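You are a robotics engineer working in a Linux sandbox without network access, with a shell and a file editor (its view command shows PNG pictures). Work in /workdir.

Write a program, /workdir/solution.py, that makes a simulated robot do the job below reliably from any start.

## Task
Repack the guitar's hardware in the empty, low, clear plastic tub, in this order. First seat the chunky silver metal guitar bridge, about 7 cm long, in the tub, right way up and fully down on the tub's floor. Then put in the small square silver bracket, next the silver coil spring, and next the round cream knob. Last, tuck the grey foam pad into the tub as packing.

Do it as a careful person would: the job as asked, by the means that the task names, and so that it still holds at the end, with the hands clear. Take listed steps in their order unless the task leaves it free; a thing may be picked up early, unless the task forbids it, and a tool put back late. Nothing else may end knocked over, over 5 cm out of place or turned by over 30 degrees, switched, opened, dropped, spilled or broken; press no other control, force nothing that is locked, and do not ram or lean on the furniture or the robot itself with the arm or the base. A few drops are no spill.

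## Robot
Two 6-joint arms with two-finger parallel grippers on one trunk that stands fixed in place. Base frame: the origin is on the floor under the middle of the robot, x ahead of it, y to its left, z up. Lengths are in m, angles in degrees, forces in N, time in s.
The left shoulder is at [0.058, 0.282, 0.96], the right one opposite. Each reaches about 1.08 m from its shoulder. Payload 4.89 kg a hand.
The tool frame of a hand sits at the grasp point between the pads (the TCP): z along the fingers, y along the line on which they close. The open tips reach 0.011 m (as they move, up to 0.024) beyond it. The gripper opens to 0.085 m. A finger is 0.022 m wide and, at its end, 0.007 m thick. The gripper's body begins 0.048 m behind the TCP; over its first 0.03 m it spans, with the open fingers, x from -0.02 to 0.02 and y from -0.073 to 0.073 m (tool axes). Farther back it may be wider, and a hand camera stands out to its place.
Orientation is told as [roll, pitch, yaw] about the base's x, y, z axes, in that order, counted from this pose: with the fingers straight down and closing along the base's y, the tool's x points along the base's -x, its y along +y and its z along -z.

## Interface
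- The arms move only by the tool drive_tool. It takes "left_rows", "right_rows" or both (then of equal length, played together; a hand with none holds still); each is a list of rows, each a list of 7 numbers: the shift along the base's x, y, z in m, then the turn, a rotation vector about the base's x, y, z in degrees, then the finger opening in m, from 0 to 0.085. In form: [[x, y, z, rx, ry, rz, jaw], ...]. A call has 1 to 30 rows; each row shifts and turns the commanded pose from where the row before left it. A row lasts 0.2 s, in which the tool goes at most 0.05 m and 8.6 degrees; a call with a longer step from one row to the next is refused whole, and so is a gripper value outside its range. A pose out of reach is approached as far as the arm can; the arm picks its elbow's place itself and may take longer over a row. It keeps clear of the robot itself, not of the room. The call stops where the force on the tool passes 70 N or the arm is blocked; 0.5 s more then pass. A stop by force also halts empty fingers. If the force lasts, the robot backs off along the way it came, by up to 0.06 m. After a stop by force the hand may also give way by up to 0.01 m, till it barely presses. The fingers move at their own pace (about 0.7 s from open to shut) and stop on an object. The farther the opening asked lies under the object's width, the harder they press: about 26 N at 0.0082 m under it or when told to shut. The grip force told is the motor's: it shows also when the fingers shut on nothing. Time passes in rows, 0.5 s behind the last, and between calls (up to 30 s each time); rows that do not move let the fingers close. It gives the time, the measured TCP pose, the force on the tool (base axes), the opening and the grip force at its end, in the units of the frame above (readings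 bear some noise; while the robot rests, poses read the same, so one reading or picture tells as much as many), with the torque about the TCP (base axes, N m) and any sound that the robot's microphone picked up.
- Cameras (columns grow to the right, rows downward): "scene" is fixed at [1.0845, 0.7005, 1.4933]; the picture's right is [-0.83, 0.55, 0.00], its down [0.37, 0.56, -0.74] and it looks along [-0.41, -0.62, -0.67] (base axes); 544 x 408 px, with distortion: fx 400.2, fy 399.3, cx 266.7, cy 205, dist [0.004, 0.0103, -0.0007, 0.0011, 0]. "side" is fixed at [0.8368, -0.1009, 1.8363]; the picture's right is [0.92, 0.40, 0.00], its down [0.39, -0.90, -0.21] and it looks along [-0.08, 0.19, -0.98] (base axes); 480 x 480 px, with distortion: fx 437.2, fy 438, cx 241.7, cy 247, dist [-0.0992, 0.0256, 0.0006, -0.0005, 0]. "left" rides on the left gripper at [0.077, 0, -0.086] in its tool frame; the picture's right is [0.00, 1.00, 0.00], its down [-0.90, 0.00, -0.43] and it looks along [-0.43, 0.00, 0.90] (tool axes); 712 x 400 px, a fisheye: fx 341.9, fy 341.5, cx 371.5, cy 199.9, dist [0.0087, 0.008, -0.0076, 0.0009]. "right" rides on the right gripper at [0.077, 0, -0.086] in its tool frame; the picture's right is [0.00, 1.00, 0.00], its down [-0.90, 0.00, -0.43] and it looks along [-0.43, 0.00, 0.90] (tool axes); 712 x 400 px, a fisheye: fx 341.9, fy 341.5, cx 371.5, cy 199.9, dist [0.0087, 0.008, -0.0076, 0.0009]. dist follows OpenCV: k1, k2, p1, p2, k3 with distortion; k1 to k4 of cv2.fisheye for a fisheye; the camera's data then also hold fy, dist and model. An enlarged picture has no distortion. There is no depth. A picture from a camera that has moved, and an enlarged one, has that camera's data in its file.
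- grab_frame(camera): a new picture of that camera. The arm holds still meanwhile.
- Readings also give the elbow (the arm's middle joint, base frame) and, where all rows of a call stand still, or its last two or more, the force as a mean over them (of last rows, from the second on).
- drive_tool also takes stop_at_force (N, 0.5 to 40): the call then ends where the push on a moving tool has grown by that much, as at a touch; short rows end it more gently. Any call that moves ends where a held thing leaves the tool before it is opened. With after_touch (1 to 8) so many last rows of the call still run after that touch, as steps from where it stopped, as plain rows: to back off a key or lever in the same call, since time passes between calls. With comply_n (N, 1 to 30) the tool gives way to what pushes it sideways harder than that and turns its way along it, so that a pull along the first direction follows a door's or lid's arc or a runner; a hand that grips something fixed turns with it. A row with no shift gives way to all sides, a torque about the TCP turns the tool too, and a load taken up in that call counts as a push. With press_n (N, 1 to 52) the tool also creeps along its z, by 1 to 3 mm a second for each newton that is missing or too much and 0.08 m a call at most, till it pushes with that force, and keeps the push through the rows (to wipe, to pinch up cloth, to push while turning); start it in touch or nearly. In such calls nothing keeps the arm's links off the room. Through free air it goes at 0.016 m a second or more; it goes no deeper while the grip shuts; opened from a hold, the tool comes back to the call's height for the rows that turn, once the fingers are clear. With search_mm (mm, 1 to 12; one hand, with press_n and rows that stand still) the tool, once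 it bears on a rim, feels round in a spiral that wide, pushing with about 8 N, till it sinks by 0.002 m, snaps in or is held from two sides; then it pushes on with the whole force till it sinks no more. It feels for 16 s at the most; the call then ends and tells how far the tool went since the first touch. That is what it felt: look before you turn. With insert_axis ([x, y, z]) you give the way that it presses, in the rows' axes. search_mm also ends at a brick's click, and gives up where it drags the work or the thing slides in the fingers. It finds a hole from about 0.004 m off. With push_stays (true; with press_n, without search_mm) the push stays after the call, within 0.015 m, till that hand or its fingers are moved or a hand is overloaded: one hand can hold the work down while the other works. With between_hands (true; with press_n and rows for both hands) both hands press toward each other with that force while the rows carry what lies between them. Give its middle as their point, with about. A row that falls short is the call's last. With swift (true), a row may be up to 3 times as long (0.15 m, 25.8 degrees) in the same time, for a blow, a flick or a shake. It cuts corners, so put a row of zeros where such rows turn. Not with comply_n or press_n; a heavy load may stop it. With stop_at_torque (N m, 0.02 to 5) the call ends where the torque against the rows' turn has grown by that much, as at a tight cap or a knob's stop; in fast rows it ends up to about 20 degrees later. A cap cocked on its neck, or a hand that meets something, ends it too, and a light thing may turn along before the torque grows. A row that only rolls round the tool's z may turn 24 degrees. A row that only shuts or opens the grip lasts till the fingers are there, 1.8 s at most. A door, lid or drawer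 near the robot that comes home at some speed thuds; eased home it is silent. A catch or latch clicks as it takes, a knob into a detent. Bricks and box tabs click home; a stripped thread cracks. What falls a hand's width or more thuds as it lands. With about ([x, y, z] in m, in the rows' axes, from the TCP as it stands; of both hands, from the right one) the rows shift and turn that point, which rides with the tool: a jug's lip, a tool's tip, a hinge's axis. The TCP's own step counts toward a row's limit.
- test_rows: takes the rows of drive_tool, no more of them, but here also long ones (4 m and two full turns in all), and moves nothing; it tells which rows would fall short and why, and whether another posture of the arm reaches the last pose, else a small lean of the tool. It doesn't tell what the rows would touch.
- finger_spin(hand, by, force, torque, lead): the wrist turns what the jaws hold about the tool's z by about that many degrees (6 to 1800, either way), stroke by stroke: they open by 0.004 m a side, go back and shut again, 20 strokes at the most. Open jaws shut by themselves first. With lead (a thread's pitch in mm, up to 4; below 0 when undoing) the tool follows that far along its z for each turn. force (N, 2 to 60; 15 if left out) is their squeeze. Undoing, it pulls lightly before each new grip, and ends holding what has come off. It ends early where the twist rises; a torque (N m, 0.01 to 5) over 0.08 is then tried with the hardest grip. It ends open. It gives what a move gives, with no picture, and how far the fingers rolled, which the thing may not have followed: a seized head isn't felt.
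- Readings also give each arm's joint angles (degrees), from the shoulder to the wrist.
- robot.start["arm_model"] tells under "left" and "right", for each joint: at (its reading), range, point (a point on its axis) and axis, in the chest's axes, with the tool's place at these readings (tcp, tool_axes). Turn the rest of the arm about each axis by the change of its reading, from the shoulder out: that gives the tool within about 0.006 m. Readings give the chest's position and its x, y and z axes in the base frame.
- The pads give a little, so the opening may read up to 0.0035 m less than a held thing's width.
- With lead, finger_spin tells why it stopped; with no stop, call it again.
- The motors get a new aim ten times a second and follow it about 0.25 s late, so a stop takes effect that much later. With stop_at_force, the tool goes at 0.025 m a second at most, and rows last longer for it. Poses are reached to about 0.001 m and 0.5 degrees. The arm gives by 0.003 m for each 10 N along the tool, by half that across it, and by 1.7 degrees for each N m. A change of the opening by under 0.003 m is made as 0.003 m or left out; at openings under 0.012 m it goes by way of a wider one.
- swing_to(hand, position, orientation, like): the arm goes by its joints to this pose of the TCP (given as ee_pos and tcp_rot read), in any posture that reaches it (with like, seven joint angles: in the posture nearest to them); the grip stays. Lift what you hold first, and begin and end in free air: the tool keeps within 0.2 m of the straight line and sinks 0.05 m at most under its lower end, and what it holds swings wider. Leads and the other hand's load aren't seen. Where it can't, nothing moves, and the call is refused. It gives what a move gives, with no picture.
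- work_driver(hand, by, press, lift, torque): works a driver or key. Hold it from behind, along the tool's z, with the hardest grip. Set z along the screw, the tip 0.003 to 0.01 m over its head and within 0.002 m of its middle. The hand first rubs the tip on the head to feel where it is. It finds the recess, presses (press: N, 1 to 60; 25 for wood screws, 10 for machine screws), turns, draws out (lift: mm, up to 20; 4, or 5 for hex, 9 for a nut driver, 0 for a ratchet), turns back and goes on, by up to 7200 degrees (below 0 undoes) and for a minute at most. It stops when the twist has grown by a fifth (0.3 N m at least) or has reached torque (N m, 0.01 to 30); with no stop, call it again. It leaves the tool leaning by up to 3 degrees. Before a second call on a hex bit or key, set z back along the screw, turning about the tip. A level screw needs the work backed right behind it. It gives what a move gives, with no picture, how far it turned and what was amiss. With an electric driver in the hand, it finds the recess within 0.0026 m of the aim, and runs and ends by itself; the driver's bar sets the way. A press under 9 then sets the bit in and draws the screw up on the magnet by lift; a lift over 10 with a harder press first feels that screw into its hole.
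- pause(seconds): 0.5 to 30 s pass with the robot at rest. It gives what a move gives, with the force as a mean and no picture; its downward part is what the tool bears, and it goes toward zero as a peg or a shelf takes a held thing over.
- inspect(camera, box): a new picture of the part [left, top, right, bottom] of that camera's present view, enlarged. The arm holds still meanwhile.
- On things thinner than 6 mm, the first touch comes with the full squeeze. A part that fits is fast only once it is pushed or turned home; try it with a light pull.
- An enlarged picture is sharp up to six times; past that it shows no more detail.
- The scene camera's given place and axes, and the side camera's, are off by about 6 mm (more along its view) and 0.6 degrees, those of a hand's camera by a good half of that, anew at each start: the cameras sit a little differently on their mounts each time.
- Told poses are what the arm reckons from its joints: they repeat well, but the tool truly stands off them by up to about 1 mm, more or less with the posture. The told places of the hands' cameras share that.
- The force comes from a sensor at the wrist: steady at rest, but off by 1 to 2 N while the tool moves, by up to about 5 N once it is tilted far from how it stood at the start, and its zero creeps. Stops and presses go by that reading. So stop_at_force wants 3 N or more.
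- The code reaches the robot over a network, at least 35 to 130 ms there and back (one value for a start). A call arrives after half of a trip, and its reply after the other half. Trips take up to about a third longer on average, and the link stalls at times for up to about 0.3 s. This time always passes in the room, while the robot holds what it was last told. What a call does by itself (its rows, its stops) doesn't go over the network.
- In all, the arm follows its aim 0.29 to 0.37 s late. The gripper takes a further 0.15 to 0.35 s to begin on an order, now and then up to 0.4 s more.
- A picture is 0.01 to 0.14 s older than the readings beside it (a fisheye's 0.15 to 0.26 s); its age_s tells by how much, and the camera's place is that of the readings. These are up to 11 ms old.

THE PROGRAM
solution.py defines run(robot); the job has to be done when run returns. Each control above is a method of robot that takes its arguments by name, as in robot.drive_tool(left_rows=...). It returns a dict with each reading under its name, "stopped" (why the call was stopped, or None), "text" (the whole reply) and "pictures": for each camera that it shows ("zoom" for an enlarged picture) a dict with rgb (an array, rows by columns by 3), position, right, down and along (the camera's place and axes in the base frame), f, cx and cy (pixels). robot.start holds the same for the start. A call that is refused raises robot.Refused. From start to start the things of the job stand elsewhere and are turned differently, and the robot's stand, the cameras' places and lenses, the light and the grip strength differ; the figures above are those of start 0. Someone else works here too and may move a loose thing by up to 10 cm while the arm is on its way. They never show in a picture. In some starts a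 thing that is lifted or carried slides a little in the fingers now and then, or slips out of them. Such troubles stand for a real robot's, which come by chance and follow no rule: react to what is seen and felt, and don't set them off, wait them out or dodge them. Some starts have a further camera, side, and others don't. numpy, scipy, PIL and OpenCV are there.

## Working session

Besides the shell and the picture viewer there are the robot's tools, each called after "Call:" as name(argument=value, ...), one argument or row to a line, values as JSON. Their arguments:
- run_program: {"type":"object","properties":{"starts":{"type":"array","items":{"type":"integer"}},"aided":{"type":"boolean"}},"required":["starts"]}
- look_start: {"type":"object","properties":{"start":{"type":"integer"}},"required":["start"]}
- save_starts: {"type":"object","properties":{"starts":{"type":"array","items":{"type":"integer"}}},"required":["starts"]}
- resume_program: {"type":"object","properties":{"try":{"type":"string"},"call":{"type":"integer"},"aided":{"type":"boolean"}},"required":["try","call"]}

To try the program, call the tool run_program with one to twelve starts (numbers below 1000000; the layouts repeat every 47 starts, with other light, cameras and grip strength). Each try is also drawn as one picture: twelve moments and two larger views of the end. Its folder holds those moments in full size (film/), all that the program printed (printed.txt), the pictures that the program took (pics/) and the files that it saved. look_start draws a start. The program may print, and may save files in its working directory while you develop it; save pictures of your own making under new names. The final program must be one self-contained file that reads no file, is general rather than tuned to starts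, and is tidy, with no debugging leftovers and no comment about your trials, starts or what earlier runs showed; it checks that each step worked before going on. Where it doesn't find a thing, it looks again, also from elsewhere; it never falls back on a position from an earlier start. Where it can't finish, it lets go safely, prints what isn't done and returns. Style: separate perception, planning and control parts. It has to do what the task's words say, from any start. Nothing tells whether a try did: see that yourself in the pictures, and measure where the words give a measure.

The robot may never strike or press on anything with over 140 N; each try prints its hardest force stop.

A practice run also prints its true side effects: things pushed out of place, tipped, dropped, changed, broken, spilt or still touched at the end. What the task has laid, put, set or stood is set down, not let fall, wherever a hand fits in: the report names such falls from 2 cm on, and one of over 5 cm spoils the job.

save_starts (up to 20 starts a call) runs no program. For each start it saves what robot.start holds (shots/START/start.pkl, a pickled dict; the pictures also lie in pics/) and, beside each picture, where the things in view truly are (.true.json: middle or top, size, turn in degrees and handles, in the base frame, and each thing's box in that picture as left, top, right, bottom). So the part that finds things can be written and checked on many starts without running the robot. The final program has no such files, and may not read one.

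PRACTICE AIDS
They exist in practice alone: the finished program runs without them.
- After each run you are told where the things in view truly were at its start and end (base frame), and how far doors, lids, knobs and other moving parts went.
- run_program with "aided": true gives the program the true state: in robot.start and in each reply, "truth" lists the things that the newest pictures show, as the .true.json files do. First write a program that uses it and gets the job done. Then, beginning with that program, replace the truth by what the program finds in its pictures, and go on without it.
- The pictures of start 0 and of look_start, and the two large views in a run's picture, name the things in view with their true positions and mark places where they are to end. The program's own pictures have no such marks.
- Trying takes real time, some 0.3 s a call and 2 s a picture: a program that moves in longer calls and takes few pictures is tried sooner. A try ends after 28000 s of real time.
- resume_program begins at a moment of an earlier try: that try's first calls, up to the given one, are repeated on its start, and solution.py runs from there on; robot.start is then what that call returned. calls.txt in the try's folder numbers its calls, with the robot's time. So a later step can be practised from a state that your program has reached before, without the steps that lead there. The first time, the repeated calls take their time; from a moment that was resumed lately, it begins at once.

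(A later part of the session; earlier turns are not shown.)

```bash
cd /workdir && sed -n 420,449p src/20_see.py && cat src/30_plan.py
```

```text
        things = [replace(thing, pose=shift(*offset) @ thing.pose) for thing in things]
        for camera in self.fixed:
            self.mounts[camera] = shift(*-offset_in([views[camera]], things) @ views[camera].pose[:3, :3])
        return {name: unseen(name) for name in SIZE} | {thing.name: thing for thing in things}

    def find(self, sought, known):
        """Looks for a thing on the bench with each fixed camera in turn."""
        return next(filter(None, (self._search(camera, self.whole(camera), sought, known) for camera in self.fixed)), None)

    def scan(self, arm, sought, known):
        """Looks for a thing on the bench with a hand's camera."""
        return self._search(arm.hand, self.whole(arm.hand, arm), sought, known, arm)

    def bare_bench(self):
        return BareBench(self.whole(self.fixed[0]))

    def look_closely(self, arm, thing):
        """The thing measured from the hand, at its expected place or within a good hand's width, and that view."""
        guesses, free = ways_to_lie(thing), LEVEL if thing.name == "tub" else SLIDING
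        for widely in (False, True):
            if widely:
                wide = self.whole(arm.hand, arm)
                guesses = [max((hit for guess in guesses for hit in spot(wide, guess, 0.13, 1)), key=lambda hit: hit.score)]
            view = self.enlarged(arm.hand, guesses[0].middle, thing.size[0] / 2 + 0.03, arm)
            if view and arm.held:
                hide_thing(view, arm.in_hand)
            found = view and recognise(view, guesses, 0.025, free)
            if found:
                return on_bench(found), view
        return None, None


# ======================================================================================
# Planning
# ======================================================================================

ARM_BASE = np.array([0.06, 0.42, 0.96])  # the left arm's; the right one mirrors it
ARM_OFFSET, WRIST_LINK, HAND_LENGTH = 0.134, 0.1, 0.242
MAX_STRETCH, EASY_STRETCH = 0.810, 0.795  # from the shoulder to the first wrist joint
MAX_ROLL = 160
HOVER = 0.06                             # about how far over a grip or a release the hand pauses to look
CARRY_Z = BENCH_Z + SIZE["tub"][2] + 8 * MM   # what is held stays this high: just over the rim
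TRAVEL_Z = BENCH_Z + SIZE["tub"][2] + 18 * MM  # and the empty hand this high
LEANS = np.arange(-40, 41, 5)            # of the tool about its closing line
RELAY_COST = 14


def wrist_of(hand, tool):
    """The arm's stretch, and the direction of its last link, with the tool at a pose."""
    axis = tool[..., :3, 2]
    wrist = tool[..., :3, 3] - HAND_LENGTH * axis - ARM_BASE * [1, SIDE[hand], 1]
    radius = np.hypot(wrist[..., 0], wrist[..., 1])
    heading = np.arctan2(wrist[..., 1], wrist[..., 0]) + SIDE[hand] * np.arcsin(ARM_OFFSET / radius)
    across = np.stack([-np.sin(heading), np.cos(heading), 0 * heading], -1)
    link = np.cross(axis, across)
    link /= np.linalg.norm(link, axis=-1, keepdims=True)
    return np.linalg.norm(wrist - WRIST_LINK * link + SIDE[hand] * ARM_OFFSET * across, axis=-1), link


def roll_of(hand, tool):
    """The angle of the arm's last joint."""
    _, link = wrist_of(hand, tool)
    return np.degrees(np.arctan2(-np.sum(tool[..., :3, 1] * link, -1), -np.sum(tool[..., :3, 0] * link, -1)))


def tool_pose(hand, position, axis, roll):
    """The tool's pose from its position, the direction of its fingers and the last joint's angle."""
    tool = shift(*position)
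    tool[:3, 2] = axis / np.linalg.norm(axis)
    tool[:3, 0] = -wrist_of(hand, tool)[1]
    tool[:3, 1] = np.cross(tool[:3, 2], tool[:3, 0])
    return tool @ turn("z", -roll)


def reach_cost(hand, tool):
    """Infinite where the arm cannot work at this pose and hover over it."""
    stretch = np.maximum(wrist_of(hand, tool)[0], wrist_of(hand, shift(z=HOVER) @ tool)[0])
    roll = np.abs(roll_of(hand, tool))
    cost = np.maximum(stretch - EASY_STRETCH, 0) / (10 * MM) + roll / 180
    return np.where((stretch < MAX_STRETCH) & (roll < MAX_ROLL), cost, np.inf)


class Relief:
    """Heights of the known things over a piece of the bench, each grown sideways by a margin."""

    def __init__(self, things, around, radius, margin, cell=MM):
        self.corner, self.cell = np.asarray(around[:2]) - radius, cell
        steps = np.arange(0, 2 * radius, cell)
        grid = np.stack(np.meshgrid(steps, steps, indexing="ij"), -1) + self.corner
        self.heights = np.full(grid.shape[:2], BENCH_Z)
        for thing in things:
            if np.abs(thing.place[:2] - around[:2]).max() < radius + thing.size[0]:
                x, y = np.moveaxis((grid - thing.place[:2]) @ turn("z", yaw_of(thing.pose))[:2, :2], -1, 0)
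                self.heights = np.maximum(self.heights, thing.place[2] + self._top(thing, x, y, margin))

    @staticmethod
    def _top(thing, x, y, margin):
        length, width, top = thing.size
        radius = {"tub": 18 * MM, "knob": width / 2}.get(thing.name, 0)
        if thing.name == "tub":
            up_the_wall = np.maximum(outside_by(x, y, *TUB_INSIDE, TUB_CORNER) + margin, 0) / TUB_TAPER
            top = np.minimum(TUB_FLOOR + up_the_wall, top)
        elif thing.name == "bridge":
            top = np.where(y > LIP_Y - LIP_THICKNESS / 2 - margin, top, PLATE_TOP)
        return np.where(outside_by(x, y, length, width, radius) < margin, top, -1.0)

    def lift(self, poses, points):
        """How far each pose must rise for its points to clear everything; below zero, how far it may sink."""
        lifts = np.empty(len(poses))
        for i in range(0, len(poses), 1000):
            world = move_points(poses[i:i + 1000], points)
            cells = np.clip(np.rint((world[..., :2] - self.corner) / self.cell), 0, len(self.heights) - 1).astype(int)
            lifts[i:i + 1000] = (self.heights[cells[..., 0], cells[..., 1]] - world[..., 2]).max(-1)
        return lifts


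@dataclass
class Grip:
    """A way to hold a thing."""
    tool: np.ndarray       # the tool's pose in the thing's frame
    width: float
    side: float            # yaw of the closing line from the thing's y
    tips: float            # height of the lowest finger corner over the thing's underside
    cost: float
    release: float         # the opening that lets go


@dataclass
class Pick:
    hand: str
    thing: Thing
    grip: Grip
    tool: np.ndarray
    opening: float
    cost: float


@dataclass
class Drop:
    """Where the tool lets go, where the thing then comes to rest, and how far it falls."""
    tool: np.ndarray
    rest: np.ndarray
    fall: float
    cost: float


@dataclass
class Transfer:
    pick: Pick
    drop: Drop
    cost: float


def grips_for(thing):
    length, width, height = thing.size
    # Each face pair: closing yaw, width, y of its middle, heights that the pads touch, tip height, cost.
    faces = {
        "bridge": [(side, width, 0, (BLOCK[2], PLATE_TOP), tips, cost)
                   for side in (0, 180) for tips, cost in ((6 * MM, 0), (8.5 * MM, 1))],
        "bracket": [(0, width, 0, (0, height), 0.6 * MM, 0), (90, length, 0, (0, height), 0.6 * MM, 0.5)],
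        "spring": [(0, width, 0, (3 * MM, 5 * MM), 0.6 * MM, 0), (90, length, 0, (2 * MM, 6 * MM), 0.6 * MM, 3)],
        "knob": [(0, width, 0, (0.6 * height, height), 3 * MM, 0)],
        "pad": [(side, gap, 0, (0, height), height - depth, cost + extra) for side, gap, cost in ((0, width, 0), (90, length, 6))
                for depth, extra in ((17 * MM, 0), (13 * MM, 1))],
    }[thing.name]
    if thing.name == "bridge":
        faces += [(side, LIP_THICKNESS, LIP_Y, (PLATE_TOP, height), PLATE_TOP + 0.6 * MM, 12) for side in (0, 180)]
    grips = []
    for (side, gap, y, (low, high), tips, cost), lean in product(faces, LEANS):
        leaning = turn("y", -lean) @ FINGERS_DOWN
        pad = np.array([(x, 0, tip_reach(gap) - s) for x in np.linspace(-11, 11, 45) * MM for s in np.arange(60) * MM / 2])
        pad = move_points(leaning, pad)
        rise = tips - (6 * MM * np.sin(np.radians(abs(lean))) if thing.name == "bridge" and gap == width else 0) - pad[:, 2].min()
        touching = pad[(pad[:, 2] + rise > low) & (pad[:, 2] + rise < high)]
        tool = shift(y=y) @ turn("z", side) @ shift(-touching[:, 0].mean(), 0, rise) @ leaning
        thin = high - tips < 6 * MM
        release = max(gap + (8 if thing.name == "pad" else 5) * MM, 13 * MM)
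        grips.append(Grip(tool, gap, side, rise + pad[:, 2].min(), cost + abs(lean) / (6 if thin else 10), release))
    return grips


def plan_picks(thing, others):
    """For each hand and grip, the best way to take the thing from where it lies."""
    spins = {"bridge": [0], "knob": range(0, 360, 15)}.get(thing.name, [0, 180])
    poses = thing.pose @ turn("z", np.array(spins))
    reliefs = [Relief(others, thing.place, 0.16, margin) for margin in (MM, 6 * MM)]
    picks = []
    for grip in grips_for(thing):
        tools = poses @ grip.tool
        options = []
        for spare, price in ((14 * MM, 0), (8 * MM, 2)):
            opening = max(grip.width + spare, 14 * MM)
            tight, roomy = (relief.lift(tools, gripper_points(opening)) > 0 for relief in reliefs)
            options.append((opening, price + 30 * tight + 3 * roomy))
        for hand in SIDE:
            costs = np.array([cost for _, cost in options]) + reach_cost(hand, tools) + grip.cost
            option, spin = np.unravel_index(costs.argmin(), costs.shape)
            if np.isfinite(costs.min()):
                picks.append(Pick(hand, replace(thing, pose=poses[spin]), grip, tools[spin], options[option][0], costs.min()))
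    return picks


def seats_in_tub(name, tub, bridge, end):
    """Resting poses in the tub, with their costs.

    The bridge stands in the middle. The bracket and the knob lie on one end of its plate, the spring
    beside it, and the pad on the rest of the plate, where it stays under the rim.
    """
    if name == "bridge":
        frame = tub.pose @ shift(z=TUB_FLOOR)
        rows = [(0, y, 0, half + yaw, abs(yaw) / 8 + abs(y) / 3)
                for y in (-6, -3, 0, 3, 6) for half in (0, 180) for yaw in range(-24, 25, 6)]
    else:
        frame, plate = bridge.pose, PLATE_TOP / MM
        if name == "bracket":
            rows = [(end * x, y, plate, yaw, (27 - x) / 4 + abs((yaw + 45) % 90 - 45) / 30)
                    for x in (27, 24, 20, 10) for y in (-2, -7) for yaw in range(0, 360, 15)]
        elif name == "spring":
            rows = [(x, y, 0, half + yaw, abs(x) / 20 + abs(yaw) / 15 + (23 - abs(y)) / 2)
                    for x in (-12, 0, 12) for y in (-23, -21, 21, 23) for half in (0, 180) for yaw in (-8, 0, 8)]
            rows += [(x, y, plate, half + yaw, 14 + abs(yaw) / 15 + (9 - y) / 6)
                     for x in (-12, 0, 12) for y in (9, 3, -3) for half in (0, 180) for yaw in (-15, 0, 15)]
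        elif name == "knob":
            rows = [(end * x, y, plate, yaw, (31 - x) / 1.2 + abs(y + 2) / 8)
                    for x in (31, 29, 26, 22, 10) for y in (-2, -8) for yaw in range(0, 360, 15)]
        else:
            rows = [(-end * x, y, plate, half + yaw, (12 - x) / 2 + abs(y + 4) / 2 + abs(yaw) / 8)
                    for x in (12, 9, 5, 0) for y in (-7, -4, -1) for half in (0, 180) for yaw in (-16, -8, 0, 8, 16)]
    x, y, z, yaw, cost = np.array(rows, float).T
    return frame @ shift(x * MM, y * MM, z * MM) @ turn("z", yaw), cost


class Seating:
    """Finds the best way to set a held thing down on one of some seats."""

    def __init__(self, thing, seats, costs, others, tips=(0,)):
        self.thing, self.seats, self.costs, self.tips = thing, seats, costs, np.array(tips)
        around = seats[:, :3, 3].mean(0)
        radius = np.abs(seats[:, :2, 3] - around[:2]).max() + 0.12
        self.tight, self.roomy = (Relief(others, around, radius, margin) for margin in (0.5 * MM, 3 * MM))

    def best(self, hand, grip, limit=np.inf):
        """The cheapest drop with this hand and grip, or None if there is none under the limit."""
        seat, tip = (index.ravel() for index in np.indices((len(self.seats), len(self.tips))))
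        middle = shift(z=self.thing.size[2] / 2)
        tipped = middle @ turn("z", grip.side) @ turn("x", self.tips) @ turn("z", -grip.side) @ np.linalg.inv(middle)
        held = self.seats[seat] @ tipped[tip]
        cost = self.costs[seat] + np.abs(self.tips[tip]) / (8 if self.thing.name == "spring" and grip.side == 0 else 3)
        keep = np.flatnonzero(cost + reach_cost(hand, held @ grip.tool) < limit)
        if not len(keep):
            return None
        seat, held, cost = seat[keep], held[keep], cost[keep]
        own = underside_points(self.thing)
        points = np.vstack([own, move_points(grip.tool, gripper_points(grip.release))])
        fall, roomy_fall = (np.maximum(relief.lift(held, points), 0) for relief in (self.tight, self.roomy))
        tools = shift(z=fall) @ held @ grip.tool
        per_mm = 1.0 if self.thing.name == "bridge" else 0.35
        cost = cost + reach_cost(hand, tools) + (per_mm * fall + 0.25 * (roomy_fall - fall)) / MM
        cost += np.maximum(fall - 16 * MM, 0) / (0.4 * MM)
        i = cost.argmin()
        return Drop(tools[i], self.seats[seat[i]], fall[i], cost[i]) if cost[i] < limit else None


def tub_seating(thing, tub, packed, end):
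    seats, costs = seats_in_tub(thing.name, tub, packed.get("bridge"), end)
    return Seating(thing, seats, costs, [tub, *packed.values()], tips=(0, -5, 5, -10, 10, -16, 16, -24, 24))


def best_transfer(picks, seating, limit=np.inf):
    """The cheapest pair of a pick and a drop, or None."""
    best = None
    for pick in sorted(picks, key=lambda pick: pick.cost):
        drop = seating.best(pick.hand, pick.grip, limit - pick.cost) if pick.cost < limit else None
        if drop:
            limit = pick.cost + drop.cost
            best = Transfer(pick, drop, limit)
    return best


def best_drop_anyhow(thing, seating):
    """The cheapest transfer if the thing could be taken with either hand and any grip."""
    return best_transfer([Pick(hand, thing, grip, grip.tool, 0, grip.cost) for hand in SIDE for grip in grips_for(thing)], seating)


def lifted_to(tool, points, height):
    """The tool moved up or down until the lowest of the points, given in its frame, is at this height."""
    return shift(z=height - move_points(tool, points)[:, 2].min()) @ tool


def within_reach(hand, tool):
    """The pose itself, or else leaned outward until the arm reaches it."""
    position, axis, roll = tool[:3, 3], tool[:3, 2], roll_of(hand, tool)
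    outward = np.append(position[:2] - ARM_BASE[:2] * [1, SIDE[hand]], 0)
    for push in np.arange(0, 1.2, 0.03):
        tool = tool_pose(hand, position, axis + push * outward / np.linalg.norm(outward), roll)
        if wrist_of(hand, tool)[0] < MAX_STRETCH + 2 * MM:
            break
    return tool


def plan_route(hand, start, goal, points, height):
    """Poses that lead up, across and down, with the points over a height and the wrist within its range."""
    rolls = roll_of(hand, start), roll_of(hand, goal)
    offset, rotation = step_between(start, goal)
    count = int(max(np.linalg.norm(offset) / 0.03, abs(rolls[1] - rolls[0]) / 7, np.linalg.norm(rotation) / 7)) + 2
    route = []
    for t in np.linspace(0, 1, count):
        tool = tool_pose(hand, start[:3, 3] + t * offset, (1 - t) * start[:3, 2] + t * goal[:3, 2],
                         (1 - t) * rolls[0] + t * rolls[1])
        for _ in range(2):
            tool = within_reach(hand, max(tool, lifted_to(tool, points, height), key=lambda pose: pose[2, 3]))
        route.append(tool)
    return route + [goal]


def relay_seating(thing, hand, others, bare, toward):
    """Seats on bare bench from which the given hand takes the thing with ease."""
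    x, y = (a.ravel() for a in np.meshgrid(np.arange(0.6, 1.0, 0.015), np.arange(-0.3, 0.3, 0.015)))
    room = bare.room_at(x, y)
    for other in others:
        room = np.minimum(room, np.hypot(x - other.place[0], y - other.place[1]) - other.size[0] * 0.55)
    upright = shift(x, y, BENCH_Z + 0.08) @ FINGERS_DOWN
    strain = sum(np.maximum(wrist_of(h, upright)[0] - EASY_STRETCH, 0) * (2 if h == hand else 1) for h in SIDE)
    cost = strain / (20 * MM) + np.maximum(thing.size[0] / 2 + 0.05 - room, 0) / (4 * MM)
    cost += np.hypot(x - toward[0], y - toward[1]) / 0.1 + np.hypot(x - thing.place[0], y - thing.place[1]) / 0.2
    spots = np.argsort(cost)[:8]
    spot, yaw = (a.ravel() for a in np.meshgrid(spots, np.arange(0, 360, 15)))
    # Lengthwise away from the other arm, it can be gripped with a lean toward that arm.
    base = ARM_BASE * [1, SIDE[hand], 1]
    askew = np.abs(np.sin(np.radians(yaw) - np.arctan2(y[spot] - base[1], x[spot] - base[0])))
    return Seating(thing, shift(x[spot], y[spot], BENCH_Z) @ turn("z", yaw), cost[spot] + 2 * askew, others)


def lookout(hand, x, y, height):
    """A pose from which the hand's camera sees the bench round a point."""
    return within_reach(hand, tool_pose(hand, (x, y, BENCH_Z + height), np.array([0, 0, -1.0]), 0))
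```

```bash
cd /workdir && cat src/40_control.py src/50_job.py; cat dev/load.py dev/plantest.py dev/quiet.py dev/common.py dev/data.py dev/vw.py dev/logview.py dev/sheet.py
```

```text
# ======================================================================================
# Control
# ======================================================================================

class Trouble(Exception):
    """A step did not work; the job looks again and tries anew."""


class Hopeless(Exception):
    """The job cannot be finished."""


class Arm:
    """One arm with its gripper."""

    def __init__(self, robot, hand):
        self.robot, self.hand, self.reading = robot, hand, robot.start
        self.opening = WIDE_OPEN
        self.held = self.grip = None
        self.left_behind = None  # what is out of the hand, at its likeliest pose, until it has been looked for

    @property
    def pose(self):
        return tool_in(self.reading, self.hand)

    @property
    def width(self):
        return self.reading[self.hand + "_grip_width"]

    @property
    def in_hand(self):
        return replace(self.held, pose=self.pose @ np.linalg.inv(self.grip.tool))

    @property
    def points(self):
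        """The gripper and what it holds, in the tool frame."""
        points = gripper_points(self.width)
        if self.held:
            points = np.vstack([points, move_points(np.linalg.inv(self.grip.tool), underside_points(self.held))])
        return points

    @property
    def safe_height(self):
        return CARRY_Z if self.held else TRAVEL_Z

    def hover_over(self, tool):
        return within_reach(self.hand, lifted_to(tool, self.points, self.safe_height))

    def _rows(self, start, poses, pace):
        rows = []
        for a, b in zip([start] + poses, poses):
            offset, rotation = step_between(a, b)
            count = int(max(np.linalg.norm(offset) / pace, np.linalg.norm(rotation) / 8)) + 1
            rows += [[*map(float, offset / count), *map(float, rotation / count), self.opening]] * count
        return rows

    def _still(self, count):
        return [[0.0] * 6 + [self.opening]] * count

    def _drive(self, rows, **options):
        """Plays the rows; returns why they were stopped, or None."""
        for i in range(0, len(rows), 30):
            self.reading = self.robot.drive_tool(**{self.hand + "_rows": rows[i:i + 30]}, **options)
            if self.reading["stopped"]:
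                return self.reading["stopped"]
        return None

    def move(self, poses, pace=0.04):
        """Goes through the poses and comes to rest at the last."""
        stopped = self._drive(self._rows(self.pose, poses, pace) + self._still(3))
        if stopped:
            self._drive(self._still(2))
        self.check_hold()
        if stopped or not is_near(self.pose, poses[-1], 5 * MM, 3):
            raise Trouble(f"the {self.hand} hand fell short of its aim ({stopped})")

    def travel(self, goal):
        if not is_near(self.pose, goal, 1.5 * MM, 1):
            self.move(plan_route(self.hand, self.pose, goal, self.points, self.safe_height), 0.03 if self.held else 0.045)

    def rise(self):
        """Straight up, clear of everything."""
        hover = self.hover_over(self.pose)
        if hover[2, 3] > self.pose[2, 3] + 4 * MM:
            self.move([hover], 0.012)

    def lower(self, goal, beyond=0.0, force=4):
        """Feels its way down to the goal, or a little beyond; returns how far over the goal it ends."""
        over = shift(z=self.pose[2, 3] - goal[2, 3]) @ goal
        if not is_near(self.pose, over, 1.2 * MM, 1):
            self.move([over], 0.02)
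        near = shift(z=min(5 * MM, over[2, 3] - goal[2, 3])) @ goal
        rows = self._rows(self.pose, [near], 5 * MM) + self._rows(near, [shift(z=-beyond) @ goal], 1.3 * MM)
        if self._drive(rows + self._still(1), stop_at_force=force) and self.held:
            self._drive(self._still(2))
        self.check_hold()
        return self.pose[2, 3] - goal[2, 3]

    def set_opening(self, opening):
        opening = float(np.clip(opening, 0, WIDE_OPEN))
        if abs(opening - self.opening) > 0.1 * MM:
            self.opening = opening
            self._drive(self._still(3))

    def _feels(self, thing, grip):
        """Whether the closed fingers have the thing between them."""
        if thing.name == "pad":
            return self.reading[self.hand + "_finger_force"] > 1
        return self.width > self.opening + min(3 * MM, grip.width / 3)

    def close_on(self, thing, grip):
        """Closes the fingers; returns whether they hold the thing."""
        self.set_opening(grip.width - (16 if thing.name == "pad" else 12) * MM)
        self.held, self.grip = (thing if self._feels(thing, grip) else None), grip
        return self.held is not None

    def check_hold(self):
        if self.held and not self._feels(self.held, self.grip):
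            self.left_behind, self.held = self.in_hand, None
            raise Trouble(f"the {self.left_behind.name} slipped out")

    def let_go(self, rest):
        """Opens, rises and makes sure that the fingers are empty; returns whether they are."""
        thing, self.held = self.held, None
        self.left_behind = replace(thing, pose=rest)
        self.set_opening(max(self.grip.release, self.width + 4 * MM))
        self.rise()
        if self.close_on(thing, replace(self.grip, release=self.grip.release + 6 * MM)):
            self.left_behind = None
        return not self.held

    def park(self):
        """Back on the robot's own side of the bench, out of the way of the other arm and the cameras."""
        goal = shift(0.5, SIDE[self.hand] * 0.42, BENCH_Z + 0.22) @ FINGERS_DOWN
        if not is_near(self.pose, goal, 0.02, 10):
            self.rise()
            self.travel(goal)


# ======================================================================================
# The job
# ======================================================================================

STEPS_PER_THING = 16
LOOKOUTS = (("left", 0.12), ("left", 0.42), ("right", -0.12), ("right", -0.42))


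class Job:
    def __init__(self, robot):
        self.robot = robot
        self.eyes = Eyes(robot)
        self.arms = {hand: Arm(robot, hand) for hand in SIDE}
        self.seen = self.eyes.survey()  # the tub and the loose things, where they were last seen
        self.inside = {}                # the packed things, in the tub's frame
        self.end = None                 # the end of the bridge that takes the bracket and the knob
        self.relays = dict.fromkeys(ORDER, 0)

    # ---- Knowing where things are

    @property
    def tub(self):
        return self.seen["tub"]

    @property
    def packed(self):
        return {name: replace(thing, pose=self.tub.pose @ thing.pose) for name, thing in self.inside.items()}

    def others(self, name):
        return [thing for thing in self.seen.values() if thing.score and thing.name != name]

    def lose_sight_of(self, name):
        self.seen[name] = replace(self.seen[name], score=0)

    def note_packed(self, thing):
        self.lose_sight_of(thing.name)
        self.inside[thing.name] = replace(thing, pose=np.linalg.inv(self.tub.pose) @ thing.pose)

    def search(self, name):
        """Looks over the whole bench, with the fixed cameras and then with the hands'; returns whether it found the thing."""
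        self.park()
        thing = self.eyes.find(self.seen[name], self.others(name))
        for hand, y in LOOKOUTS:
            if not thing:
                arm = self.use(hand)
                arm.set_opening(WIDE_OPEN)
                arm.travel(lookout(hand, 0.82, y, 0.2))
                thing = self.eyes.scan(arm, self.seen[name], self.others(name))
        if thing:
            self.seen[name] = thing
        return thing is not None

    def locate(self, name):
        if not self.seen[name].score and not self.search(name):
            raise Hopeless(f"the {name} is nowhere to be seen")
        return self.seen[name]

    def look_at_tub(self, arm):
        tub, view = self.eyes.look_closely(arm, self.tub)
        if not tub:
            self.lose_sight_of("tub")
            raise Trouble("the tub is not where it was")
        self.seen["tub"] = tub
        return view

    def account_for(self, arm):
        """Finds out whether what the hand left behind lies in the tub or on the bench."""
        thing, name = arm.left_behind, arm.left_behind.name
        by_the_tub = np.linalg.norm(thing.place[:2] - self.locate("tub").place[:2]) < 0.085
        self.use(arm.hand).set_opening(WIDE_OPEN)
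        if np.linalg.norm(arm.pose[:3, 3] - thing.place) > 0.15:
            arm.travel(lookout(arm.hand, *thing.place[:2], 0.09))
        view = self.look_at_tub(arm) if by_the_tub else None
        bridge = view and name == "bridge" and bridge_in_tub(view, thing, self.tub)
        arm.left_behind = None
        if bridge and is_seated(bridge):
            return self.note_packed(replace(bridge, pose=shift(z=TUB_FLOOR) @ on_bench(bridge).pose))
        loose = bridge or self.eyes.look_closely(arm, thing)[0]
        if bridge or loose and not is_in_tub(loose.middle, self.tub):
            self.seen[name] = loose
        elif name != "bridge" and by_the_tub and (is_in_tub(thing.middle, self.tub) or not self.search(name)):
            self.note_packed(replace(thing, pose=shift(z=min(thing.place[2] - BENCH_Z, 2 * PLATE_TOP)) @ on_bench(thing).pose))

    # ---- Moving things

    def park(self):
        for arm in self.arms.values():
            arm.park()

    def use(self, hand):
        """This hand's arm, with the other out of its way."""
        for arm in self.arms.values():
            if arm.hand != hand:
                arm.park()
        return self.arms[hand]

    def take(self, pick):
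        arm, name, grip = self.use(pick.hand), pick.thing.name, pick.grip
        arm.set_opening(WIDE_OPEN)
        arm.travel(arm.hover_over(pick.tool))
        if is_in_tub(pick.thing.middle, self.tub):
            thing = bridge_in_tub(self.look_at_tub(arm), pick.thing, self.tub)
        else:
            thing, _ = self.eyes.look_closely(arm, pick.thing)
        if not thing:
            self.lose_sight_of(name)
            arm.left_behind = pick.thing
            raise Trouble(f"the {name} is not where it was")
        self.seen[name], tool = thing, thing.pose @ grip.tool
        if thing.size != pick.thing.size or not is_near(tool, pick.tool, 0.015, 12) or np.isinf(reach_cost(arm.hand, tool)):
            raise Trouble(f"the {name} lies elsewhere than planned")
        arm.set_opening(pick.opening)
        if grip.tips < MM:  # the tips must end just off the bench, so they feel for it first
            extension = (tip_reach(grip.width) - tip_reach(pick.opening)) * -tool[2, 2]
            short = arm.lower(shift(z=-grip.tips - extension) @ tool, beyond=2.5 * MM)
            if short < 2.5 * MM:
                arm.move([shift(z=extension + 0.5 * MM) @ arm.pose])
        else:
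            short = arm.lower(tool)
        if short >= 2.5 * MM:
            raise Trouble(f"the fingers met something over the {name}")
        self.lose_sight_of(name)
        if not arm.close_on(thing, grip):
            arm.left_behind = thing
            arm.set_opening(pick.opening)
            raise Trouble(f"the fingers missed the {name}")
        arm.rise()
        return arm

    def set_down(self, arm, drop, tolerance):
        """Lowers what is held and lets go, unless it is stopped too high; returns whether it has let go."""
        arm.travel(arm.hover_over(drop.tool))
        heavy = arm.held.name == "bridge"
        if arm.lower(drop.tool, beyond=2.5 * MM if drop.fall < MM else 0, force=8 if heavy else 4) < tolerance:
            return arm.let_go(drop.rest)
        arm.rise()
        return False

    def bench_seating(self, thing, hand):
        return relay_seating(thing, hand, self.others(thing.name), self.eyes.bare_bench(), self.tub.place)

    def relay(self, picks, hand):
        """Moves a thing to where the given hand can take it with a grip that suits the tub."""
        transfer = best_transfer(picks, self.bench_seating(picks[0].thing, hand))
        if not transfer:
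            raise Hopeless("there is no free place on the bench within reach")
        arm = self.take(transfer.pick)
        self.relays[transfer.pick.thing.name] += 1
        self.set_down(arm, transfer.drop, 8 * MM)

    def put_aside(self, arm):
        drop = self.bench_seating(arm.held, arm.hand).best(arm.hand, arm.grip)
        if not drop:
            raise Hopeless("there is no free place on the bench within reach")
        self.set_down(arm, drop, 12 * MM)

    def tub_seating(self, thing):
        if thing.name != "bridge" and not self.end:
            knob = self.seen["knob"]
            transfers = {end: best_drop_anyhow(knob, tub_seating(knob, self.tub, self.packed, end)) for end in (1, -1)}
            self.end = min(transfers, key=lambda end: transfers[end].cost if transfers[end] else np.inf)
        return tub_seating(thing, self.tub, self.packed, self.end)

    def put_in(self, arm, drop):
        limit = drop.cost + RELAY_COST
        for tolerance in (5 * MM, 5 * MM, 10 * MM, 16 * MM, 16 * MM):
            aim = arm.hover_over(drop.tool)
            arm.travel(aim)
            self.look_at_tub(arm)
            drop = self.tub_seating(arm.held).best(arm.hand, arm.grip, limit)
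            if not drop:
                raise Trouble("this grip no longer suits the tub")
            if is_near(aim, arm.hover_over(drop.tool), 0.025, 25) and self.set_down(arm, drop, tolerance):
                return
        raise Trouble(f"the {arm.held.name} does not go down into the tub")

    def pack(self, name):
        self.locate("tub")
        thing = self.locate(name)
        seating, picks = self.tub_seating(thing), plan_picks(thing, self.others(name))
        ideal = best_drop_anyhow(thing, seating)
        if not ideal or not picks:
            raise Hopeless(f"the {name if ideal else 'tub'} is out of reach")
        direct = best_transfer(picks, seating, ideal.cost + RELAY_COST * (1 + self.relays[name]))
        if direct:
            self.put_in(self.take(direct.pick), direct.drop)
        else:
            self.relay(picks, ideal.pick.hand)

    # ---- The whole

    def step(self, name):
        """Clears up after the step before if need be; else goes on with this thing."""
        for arm in self.arms.values():
            arm.rise()
            if arm.held:
                return self.put_aside(arm)
            if arm.left_behind:
                return self.account_for(arm)
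        return self.pack(name)

    def pack_all(self):
        for name in ORDER:
            for _ in range(STEPS_PER_THING):
                try:
                    self.step(name)
                except (Trouble, self.robot.Refused) as trouble:
                    print(f"{name}: {trouble}")
                if name in self.inside:
                    break
            else:
                raise Hopeless(f"the {name} did not go in after many tries")

    def withdraw(self):
        """Sets down whatever is still held, on the bench or else on what lies below, and takes the hands away."""
        for arm in self.arms.values():
            with suppress(Trouble, Hopeless, self.robot.Refused):
                if arm.held:
                    self.put_aside(arm)
            with suppress(Trouble, self.robot.Refused):
                if arm.held:
                    arm.lower(lifted_to(arm.pose, arm.points, BENCH_Z))
                    arm.let_go(arm.in_hand.pose)
            with suppress(Trouble, self.robot.Refused):
                arm.park()


def run(robot):
    job = Job(robot)
    try:
        job.pack_all()
        print("All five things are in the tub.")
    except Hopeless as reason:
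        print(f"Stopped, as {reason}. Not packed: {', '.join(name for name in ORDER if name not in job.inside)}.")
    job.withdraw()
import glob
from common import *
src=''.join(open(f).read() for f in sorted(glob.glob('/workdir/src/[0-9]*.py')))
exec(compile(src,'solution','exec'),globals())
def true_thing(name,t):
    if name=='pad':
        cs=np.array(t['corners']); e=[cs[1]-cs[0],cs[2]-cs[1]]; e=max(e,key=np.linalg.norm); yaw=np.degrees(np.arctan2(e[1],e[0]))
    else: yaw=t['yaw']
    return Thing(name,shift(t['centre'][0],t['centre'][1],0.8)@turn('z',yaw),SIZE[name])
def true_things(s):
    return {k:true_thing(k,t) for k,t in truth(s).items() if k in SIZE}
from load import *
import time,sys
for s in map(int,sys.argv[1:]):
    T=true_things(s); tub=T['tub']; packed={}; end=1; t0=time.time(); o=f'{s:2d}'
    for n in ORDER:
        if n=='bracket':
            c={e:best_drop_anyhow(T['knob'],tub_seating(T['knob'],tub,packed,e))[2] for e in (1,-1)}; end=min(c,key=c.get)
        se=tub_seating(T[n],tub,packed,end)
        free=best_drop_anyhow(T[n],se)
        picks=plan_picks(T[n],[t for k,t in T.items() if k!=n and k not in packed])
        d=best_transfer(picks,se,free[2]+RELAY_COST); p,dr,c=d or free
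        ref=packed['bridge'].pose if packed else tub.pose
        loc=np.linalg.inv(ref)@dr.rest
        tip=tilt_of(dr.tool@np.linalg.inv(p.grip.tool))
        o+=f"|{n[:3]} {'' if d else '*'}{p.hand[0]} w{p.grip.width*1e3:.0f} a{p.grip.lean} b{tip:.0f} ({loc[0,3]*1e3:.0f},{loc[1,3]*1e3:.0f}) f{dr.fall*1e3:.0f} c{c:.0f}"
        packed[n]=replace(T[n],pose=dr.rest)
    print(o,f'{time.time()-t0:.0f}s',flush=True)


_run = run
def run(robot):
    import contextlib, time
    t=time.time()
    with open('trace.txt','w') as f, contextlib.redirect_stdout(f):
        _run(robot)
    print('real',round(time.time()-t))
import json,glob,pickle,os
import numpy as np
NAMES={'clear hardware tub':'tub','guitar bridge':'bridge','jack bracket':'bracket','tremolo spring':'spring','control knob':'knob','grey foam cleaning pad':'pad'}
def truth(s):
    th={}
    for f in glob.glob(f'/workdir/shots/{s}/pics/*.true.json'):
        for t in json.load(open(f))['things']:
            if 'top' in t: continue
            th[NAMES.get(t['name'],t['name'])]=t
    return th
def start(s): return pickle.load(open(f'/workdir/shots/{s}/start.pkl','rb'))
from vw import *
import functools
RUNS=['008_start0','008_start1','009_start34','009_start40','009_start17','009_start14','009_start41','009_start6']
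@functools.cache
def mount(s,h):
    st=start(s); return calibrate_mount(st['pictures'][h],toolpose(st,h),st[h+'_grip_width'])
def ev(e,s):
    p={**e['pic'],'rgb':cv2.imdecode(e['pic']['rgb'],1)}
    return View.of(p,mount(s,e['cam']) if e['cam'] in SIDE else np.eye(4))
def tpose(name,t):
    if name=='pad':
        cs=np.array(t['corners']); e=max([cs[1]-cs[0],cs[2]-cs[1]],key=np.linalg.norm); yaw=np.degrees(np.arctan2(e[1],e[0]))
    else: yaw=t['yaw']
    c=t['centre']; z=c[2]-SIZE[name][2]/2
    return shift(c[0],c[1],BENCH_Z if z<.802 else z)@turn('z',yaw)
def looks(kind,name,runs=RUNS):
    for r in runs:
        s=int(r.split('start')[1])
        for i,e in enumerate(entries(r)):
            if e['kind']==kind and e['name']==name and name in e['truth']: yield r,i,e,ev(e,s),tpose(name,e['truth'][name])
def masked(e,v,held=True):
    if e['tool'] is not None:
        hide_gripper(v,e['tool'],e['width'])
        if e['held'] and held: hide_thing(v,Thing(e['held'],e['tool']@np.linalg.inv(e['grip']),SIZE[e['held']]))
    return v
def err(T,P):
    d=np.linalg.inv(T)@P; return np.r_[d[:3,3]/MM,(yaw_of(d)+90)%180-90,tilt_of(d)]
np.set_printoptions(precision=2,suppress=True,linewidth=170)
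from load import *
from logview import entries,img
from sheet import sheet
class V:
    def __init__(s,p,T=np.eye(4)):
        s.p=p; s.rgb=p['rgb'] if p['rgb'].ndim==3 else cv2.imdecode(p['rgb'],1)
        s.pose=shift(*p['position']); s.pose[:3,:3]=Rotation.from_matrix(np.array([p['right'],p['down'],p['along']]).T).as_matrix()
    def project(s,P):
        p=s.p; q=(P-s.pose[:3,3])@s.pose[:3,:3]; x,y=q[...,0]/q[...,2],q[...,1]/q[...,2]; r2=x*x+y*y
        if p.get('model')=='fisheye':
            r=np.sqrt(r2); t=np.arctan(r); k=p['dist']; g=t*(1+k[0]*t**2+k[1]*t**4+k[2]*t**6+k[3]*t**8)/r; x,y=x*g,y*g
        elif 'dist' in p:
            k=p['dist']; g=1+k[0]*r2+k[1]*r2**2+k[4]*r2**3; x,y=x*g+2*k[2]*x*y+k[3]*(r2+2*x*x),y*g+k[2]*(r2+2*y*y)+2*k[3]*x*y
        return np.stack([p['f']*x+p['cx'],p.get('fy',p['f'])*y+p['cy']],-1)
def toolpose(r,h):
    T=shift(*r[h+'_ee_pos']); T[:3,:3]=Rotation.from_euler('xyz',r[h+'_tcp_rot'],degrees=True).as_matrix(); return T@FINGERS_DOWN
def overlay(v,P,box=None,k=4,gamma=0.6,col=(0,255,0)):
    im=(255*(v.rgb[...,::-1]/255.)**gamma).astype(np.uint8); u=v.project(P)
    if box is None: box=[int(max(u[:,0].min()-15,0)),int(max(u[:,1].min()-15,0)),int(u[:,0].max()+15),int(u[:,1].max()+15)]
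    im=cv2.resize(im[box[1]:box[3],box[0]:box[2]],None,fx=k,fy=k,interpolation=cv2.INTER_CUBIC)
    for a in (u-box[:2]+.5)*k-.5: cv2.circle(im,(int(a[0]*16),int(a[1]*16)),12,col,-1,cv2.LINE_AA,4)
    return im
def draw(v,o,T,k=2,pad=20,gamma=0.7,reach=1.5,box=None):
    u,n=o.trace(v,T); off,cl=o.probe(v,T,reach); H,W=v.rgb.shape[:2]
    if box is None: box=[int(np.clip(a,0,m)) for a,m in zip((u[:,0].min()-pad,u[:,1].min()-pad,u[:,0].max()+pad,u[:,1].max()+pad),(W-2,H-2,W,H))]
    im=(255*(v.rgb[...,::-1]/255.)**gamma*(0.6+0.4*v.clear[...,None])).astype(np.uint8)[box[1]:max(box[3],box[1]+2),box[0]:max(box[2],box[0]+2)]
    if k>20: k=k/max(im.shape[:2])
    im=cv2.resize(im,None,fx=k,fy=k,interpolation=cv2.INTER_CUBIC)
    for a,f,c in zip((u-box[:2]+.5)*k-.5,off,cl): cv2.circle(im,(int(a[0]*16),int(a[1]*16)),12,(0,255,0) if c>.5 and abs(f)<reach else (0,0,255),-1,cv2.LINE_AA,4)
    return im
import pickle,sys,cv2,numpy as np
from sheet import sheet
def entries(run): return pickle.load(open(f'/workdir/runs/{run}/log.pkl','rb'))
def img(e): return cv2.imdecode(e['pic']['rgb'],1)[...,::-1].copy()
if __name__=='__main__':
    L=entries(sys.argv[1]); idx=[int(a) for a in sys.argv[2:]] or range(len(L))
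    sheet([img(L[i]) for i in idx],'/workdir/view/a.png',6 if len(idx)>12 else 4,260 if len(idx)>12 else 380,None,[f"{i} {L[i]['kind']} {L[i]['name']}" for i in idx])
import cv2,numpy as np,sys
def sheet(ims,out,cols=3,w=520,h=None,labels=None):
    h=h or w; o=[]
    for i,im in enumerate(ims):
        if isinstance(im,str): im=cv2.imread(im)
        if im.ndim==2: im=cv2.cvtColor(im,cv2.COLOR_GRAY2BGR)
        s=min(w/im.shape[1],h/im.shape[0]); im=cv2.resize(im,None,fx=s,fy=s,interpolation=cv2.INTER_AREA if s<1 else cv2.INTER_LINEAR)
        c=np.zeros((h,w,3),np.uint8); c[:im.shape[0],:im.shape[1]]=im[:h,:w]
        if labels: cv2.putText(c,str(labels[i]),(4,14),0,0.45,(0,255,255),1)
        o.append(c)
    while len(o)%cols: o.append(np.zeros((h,w,3),np.uint8))
    cv2.imwrite(out,np.vstack([np.hstack(o[i:i+cols]) for i in range(0,len(o),cols)]))
if __name__=='__main__':
    sheet(sys.argv[5:],sys.argv[1],int(sys.argv[2]),int(sys.argv[3]),int(sys.argv[4]),[a.split('/')[-1] for a in sys.argv[5:]])
```

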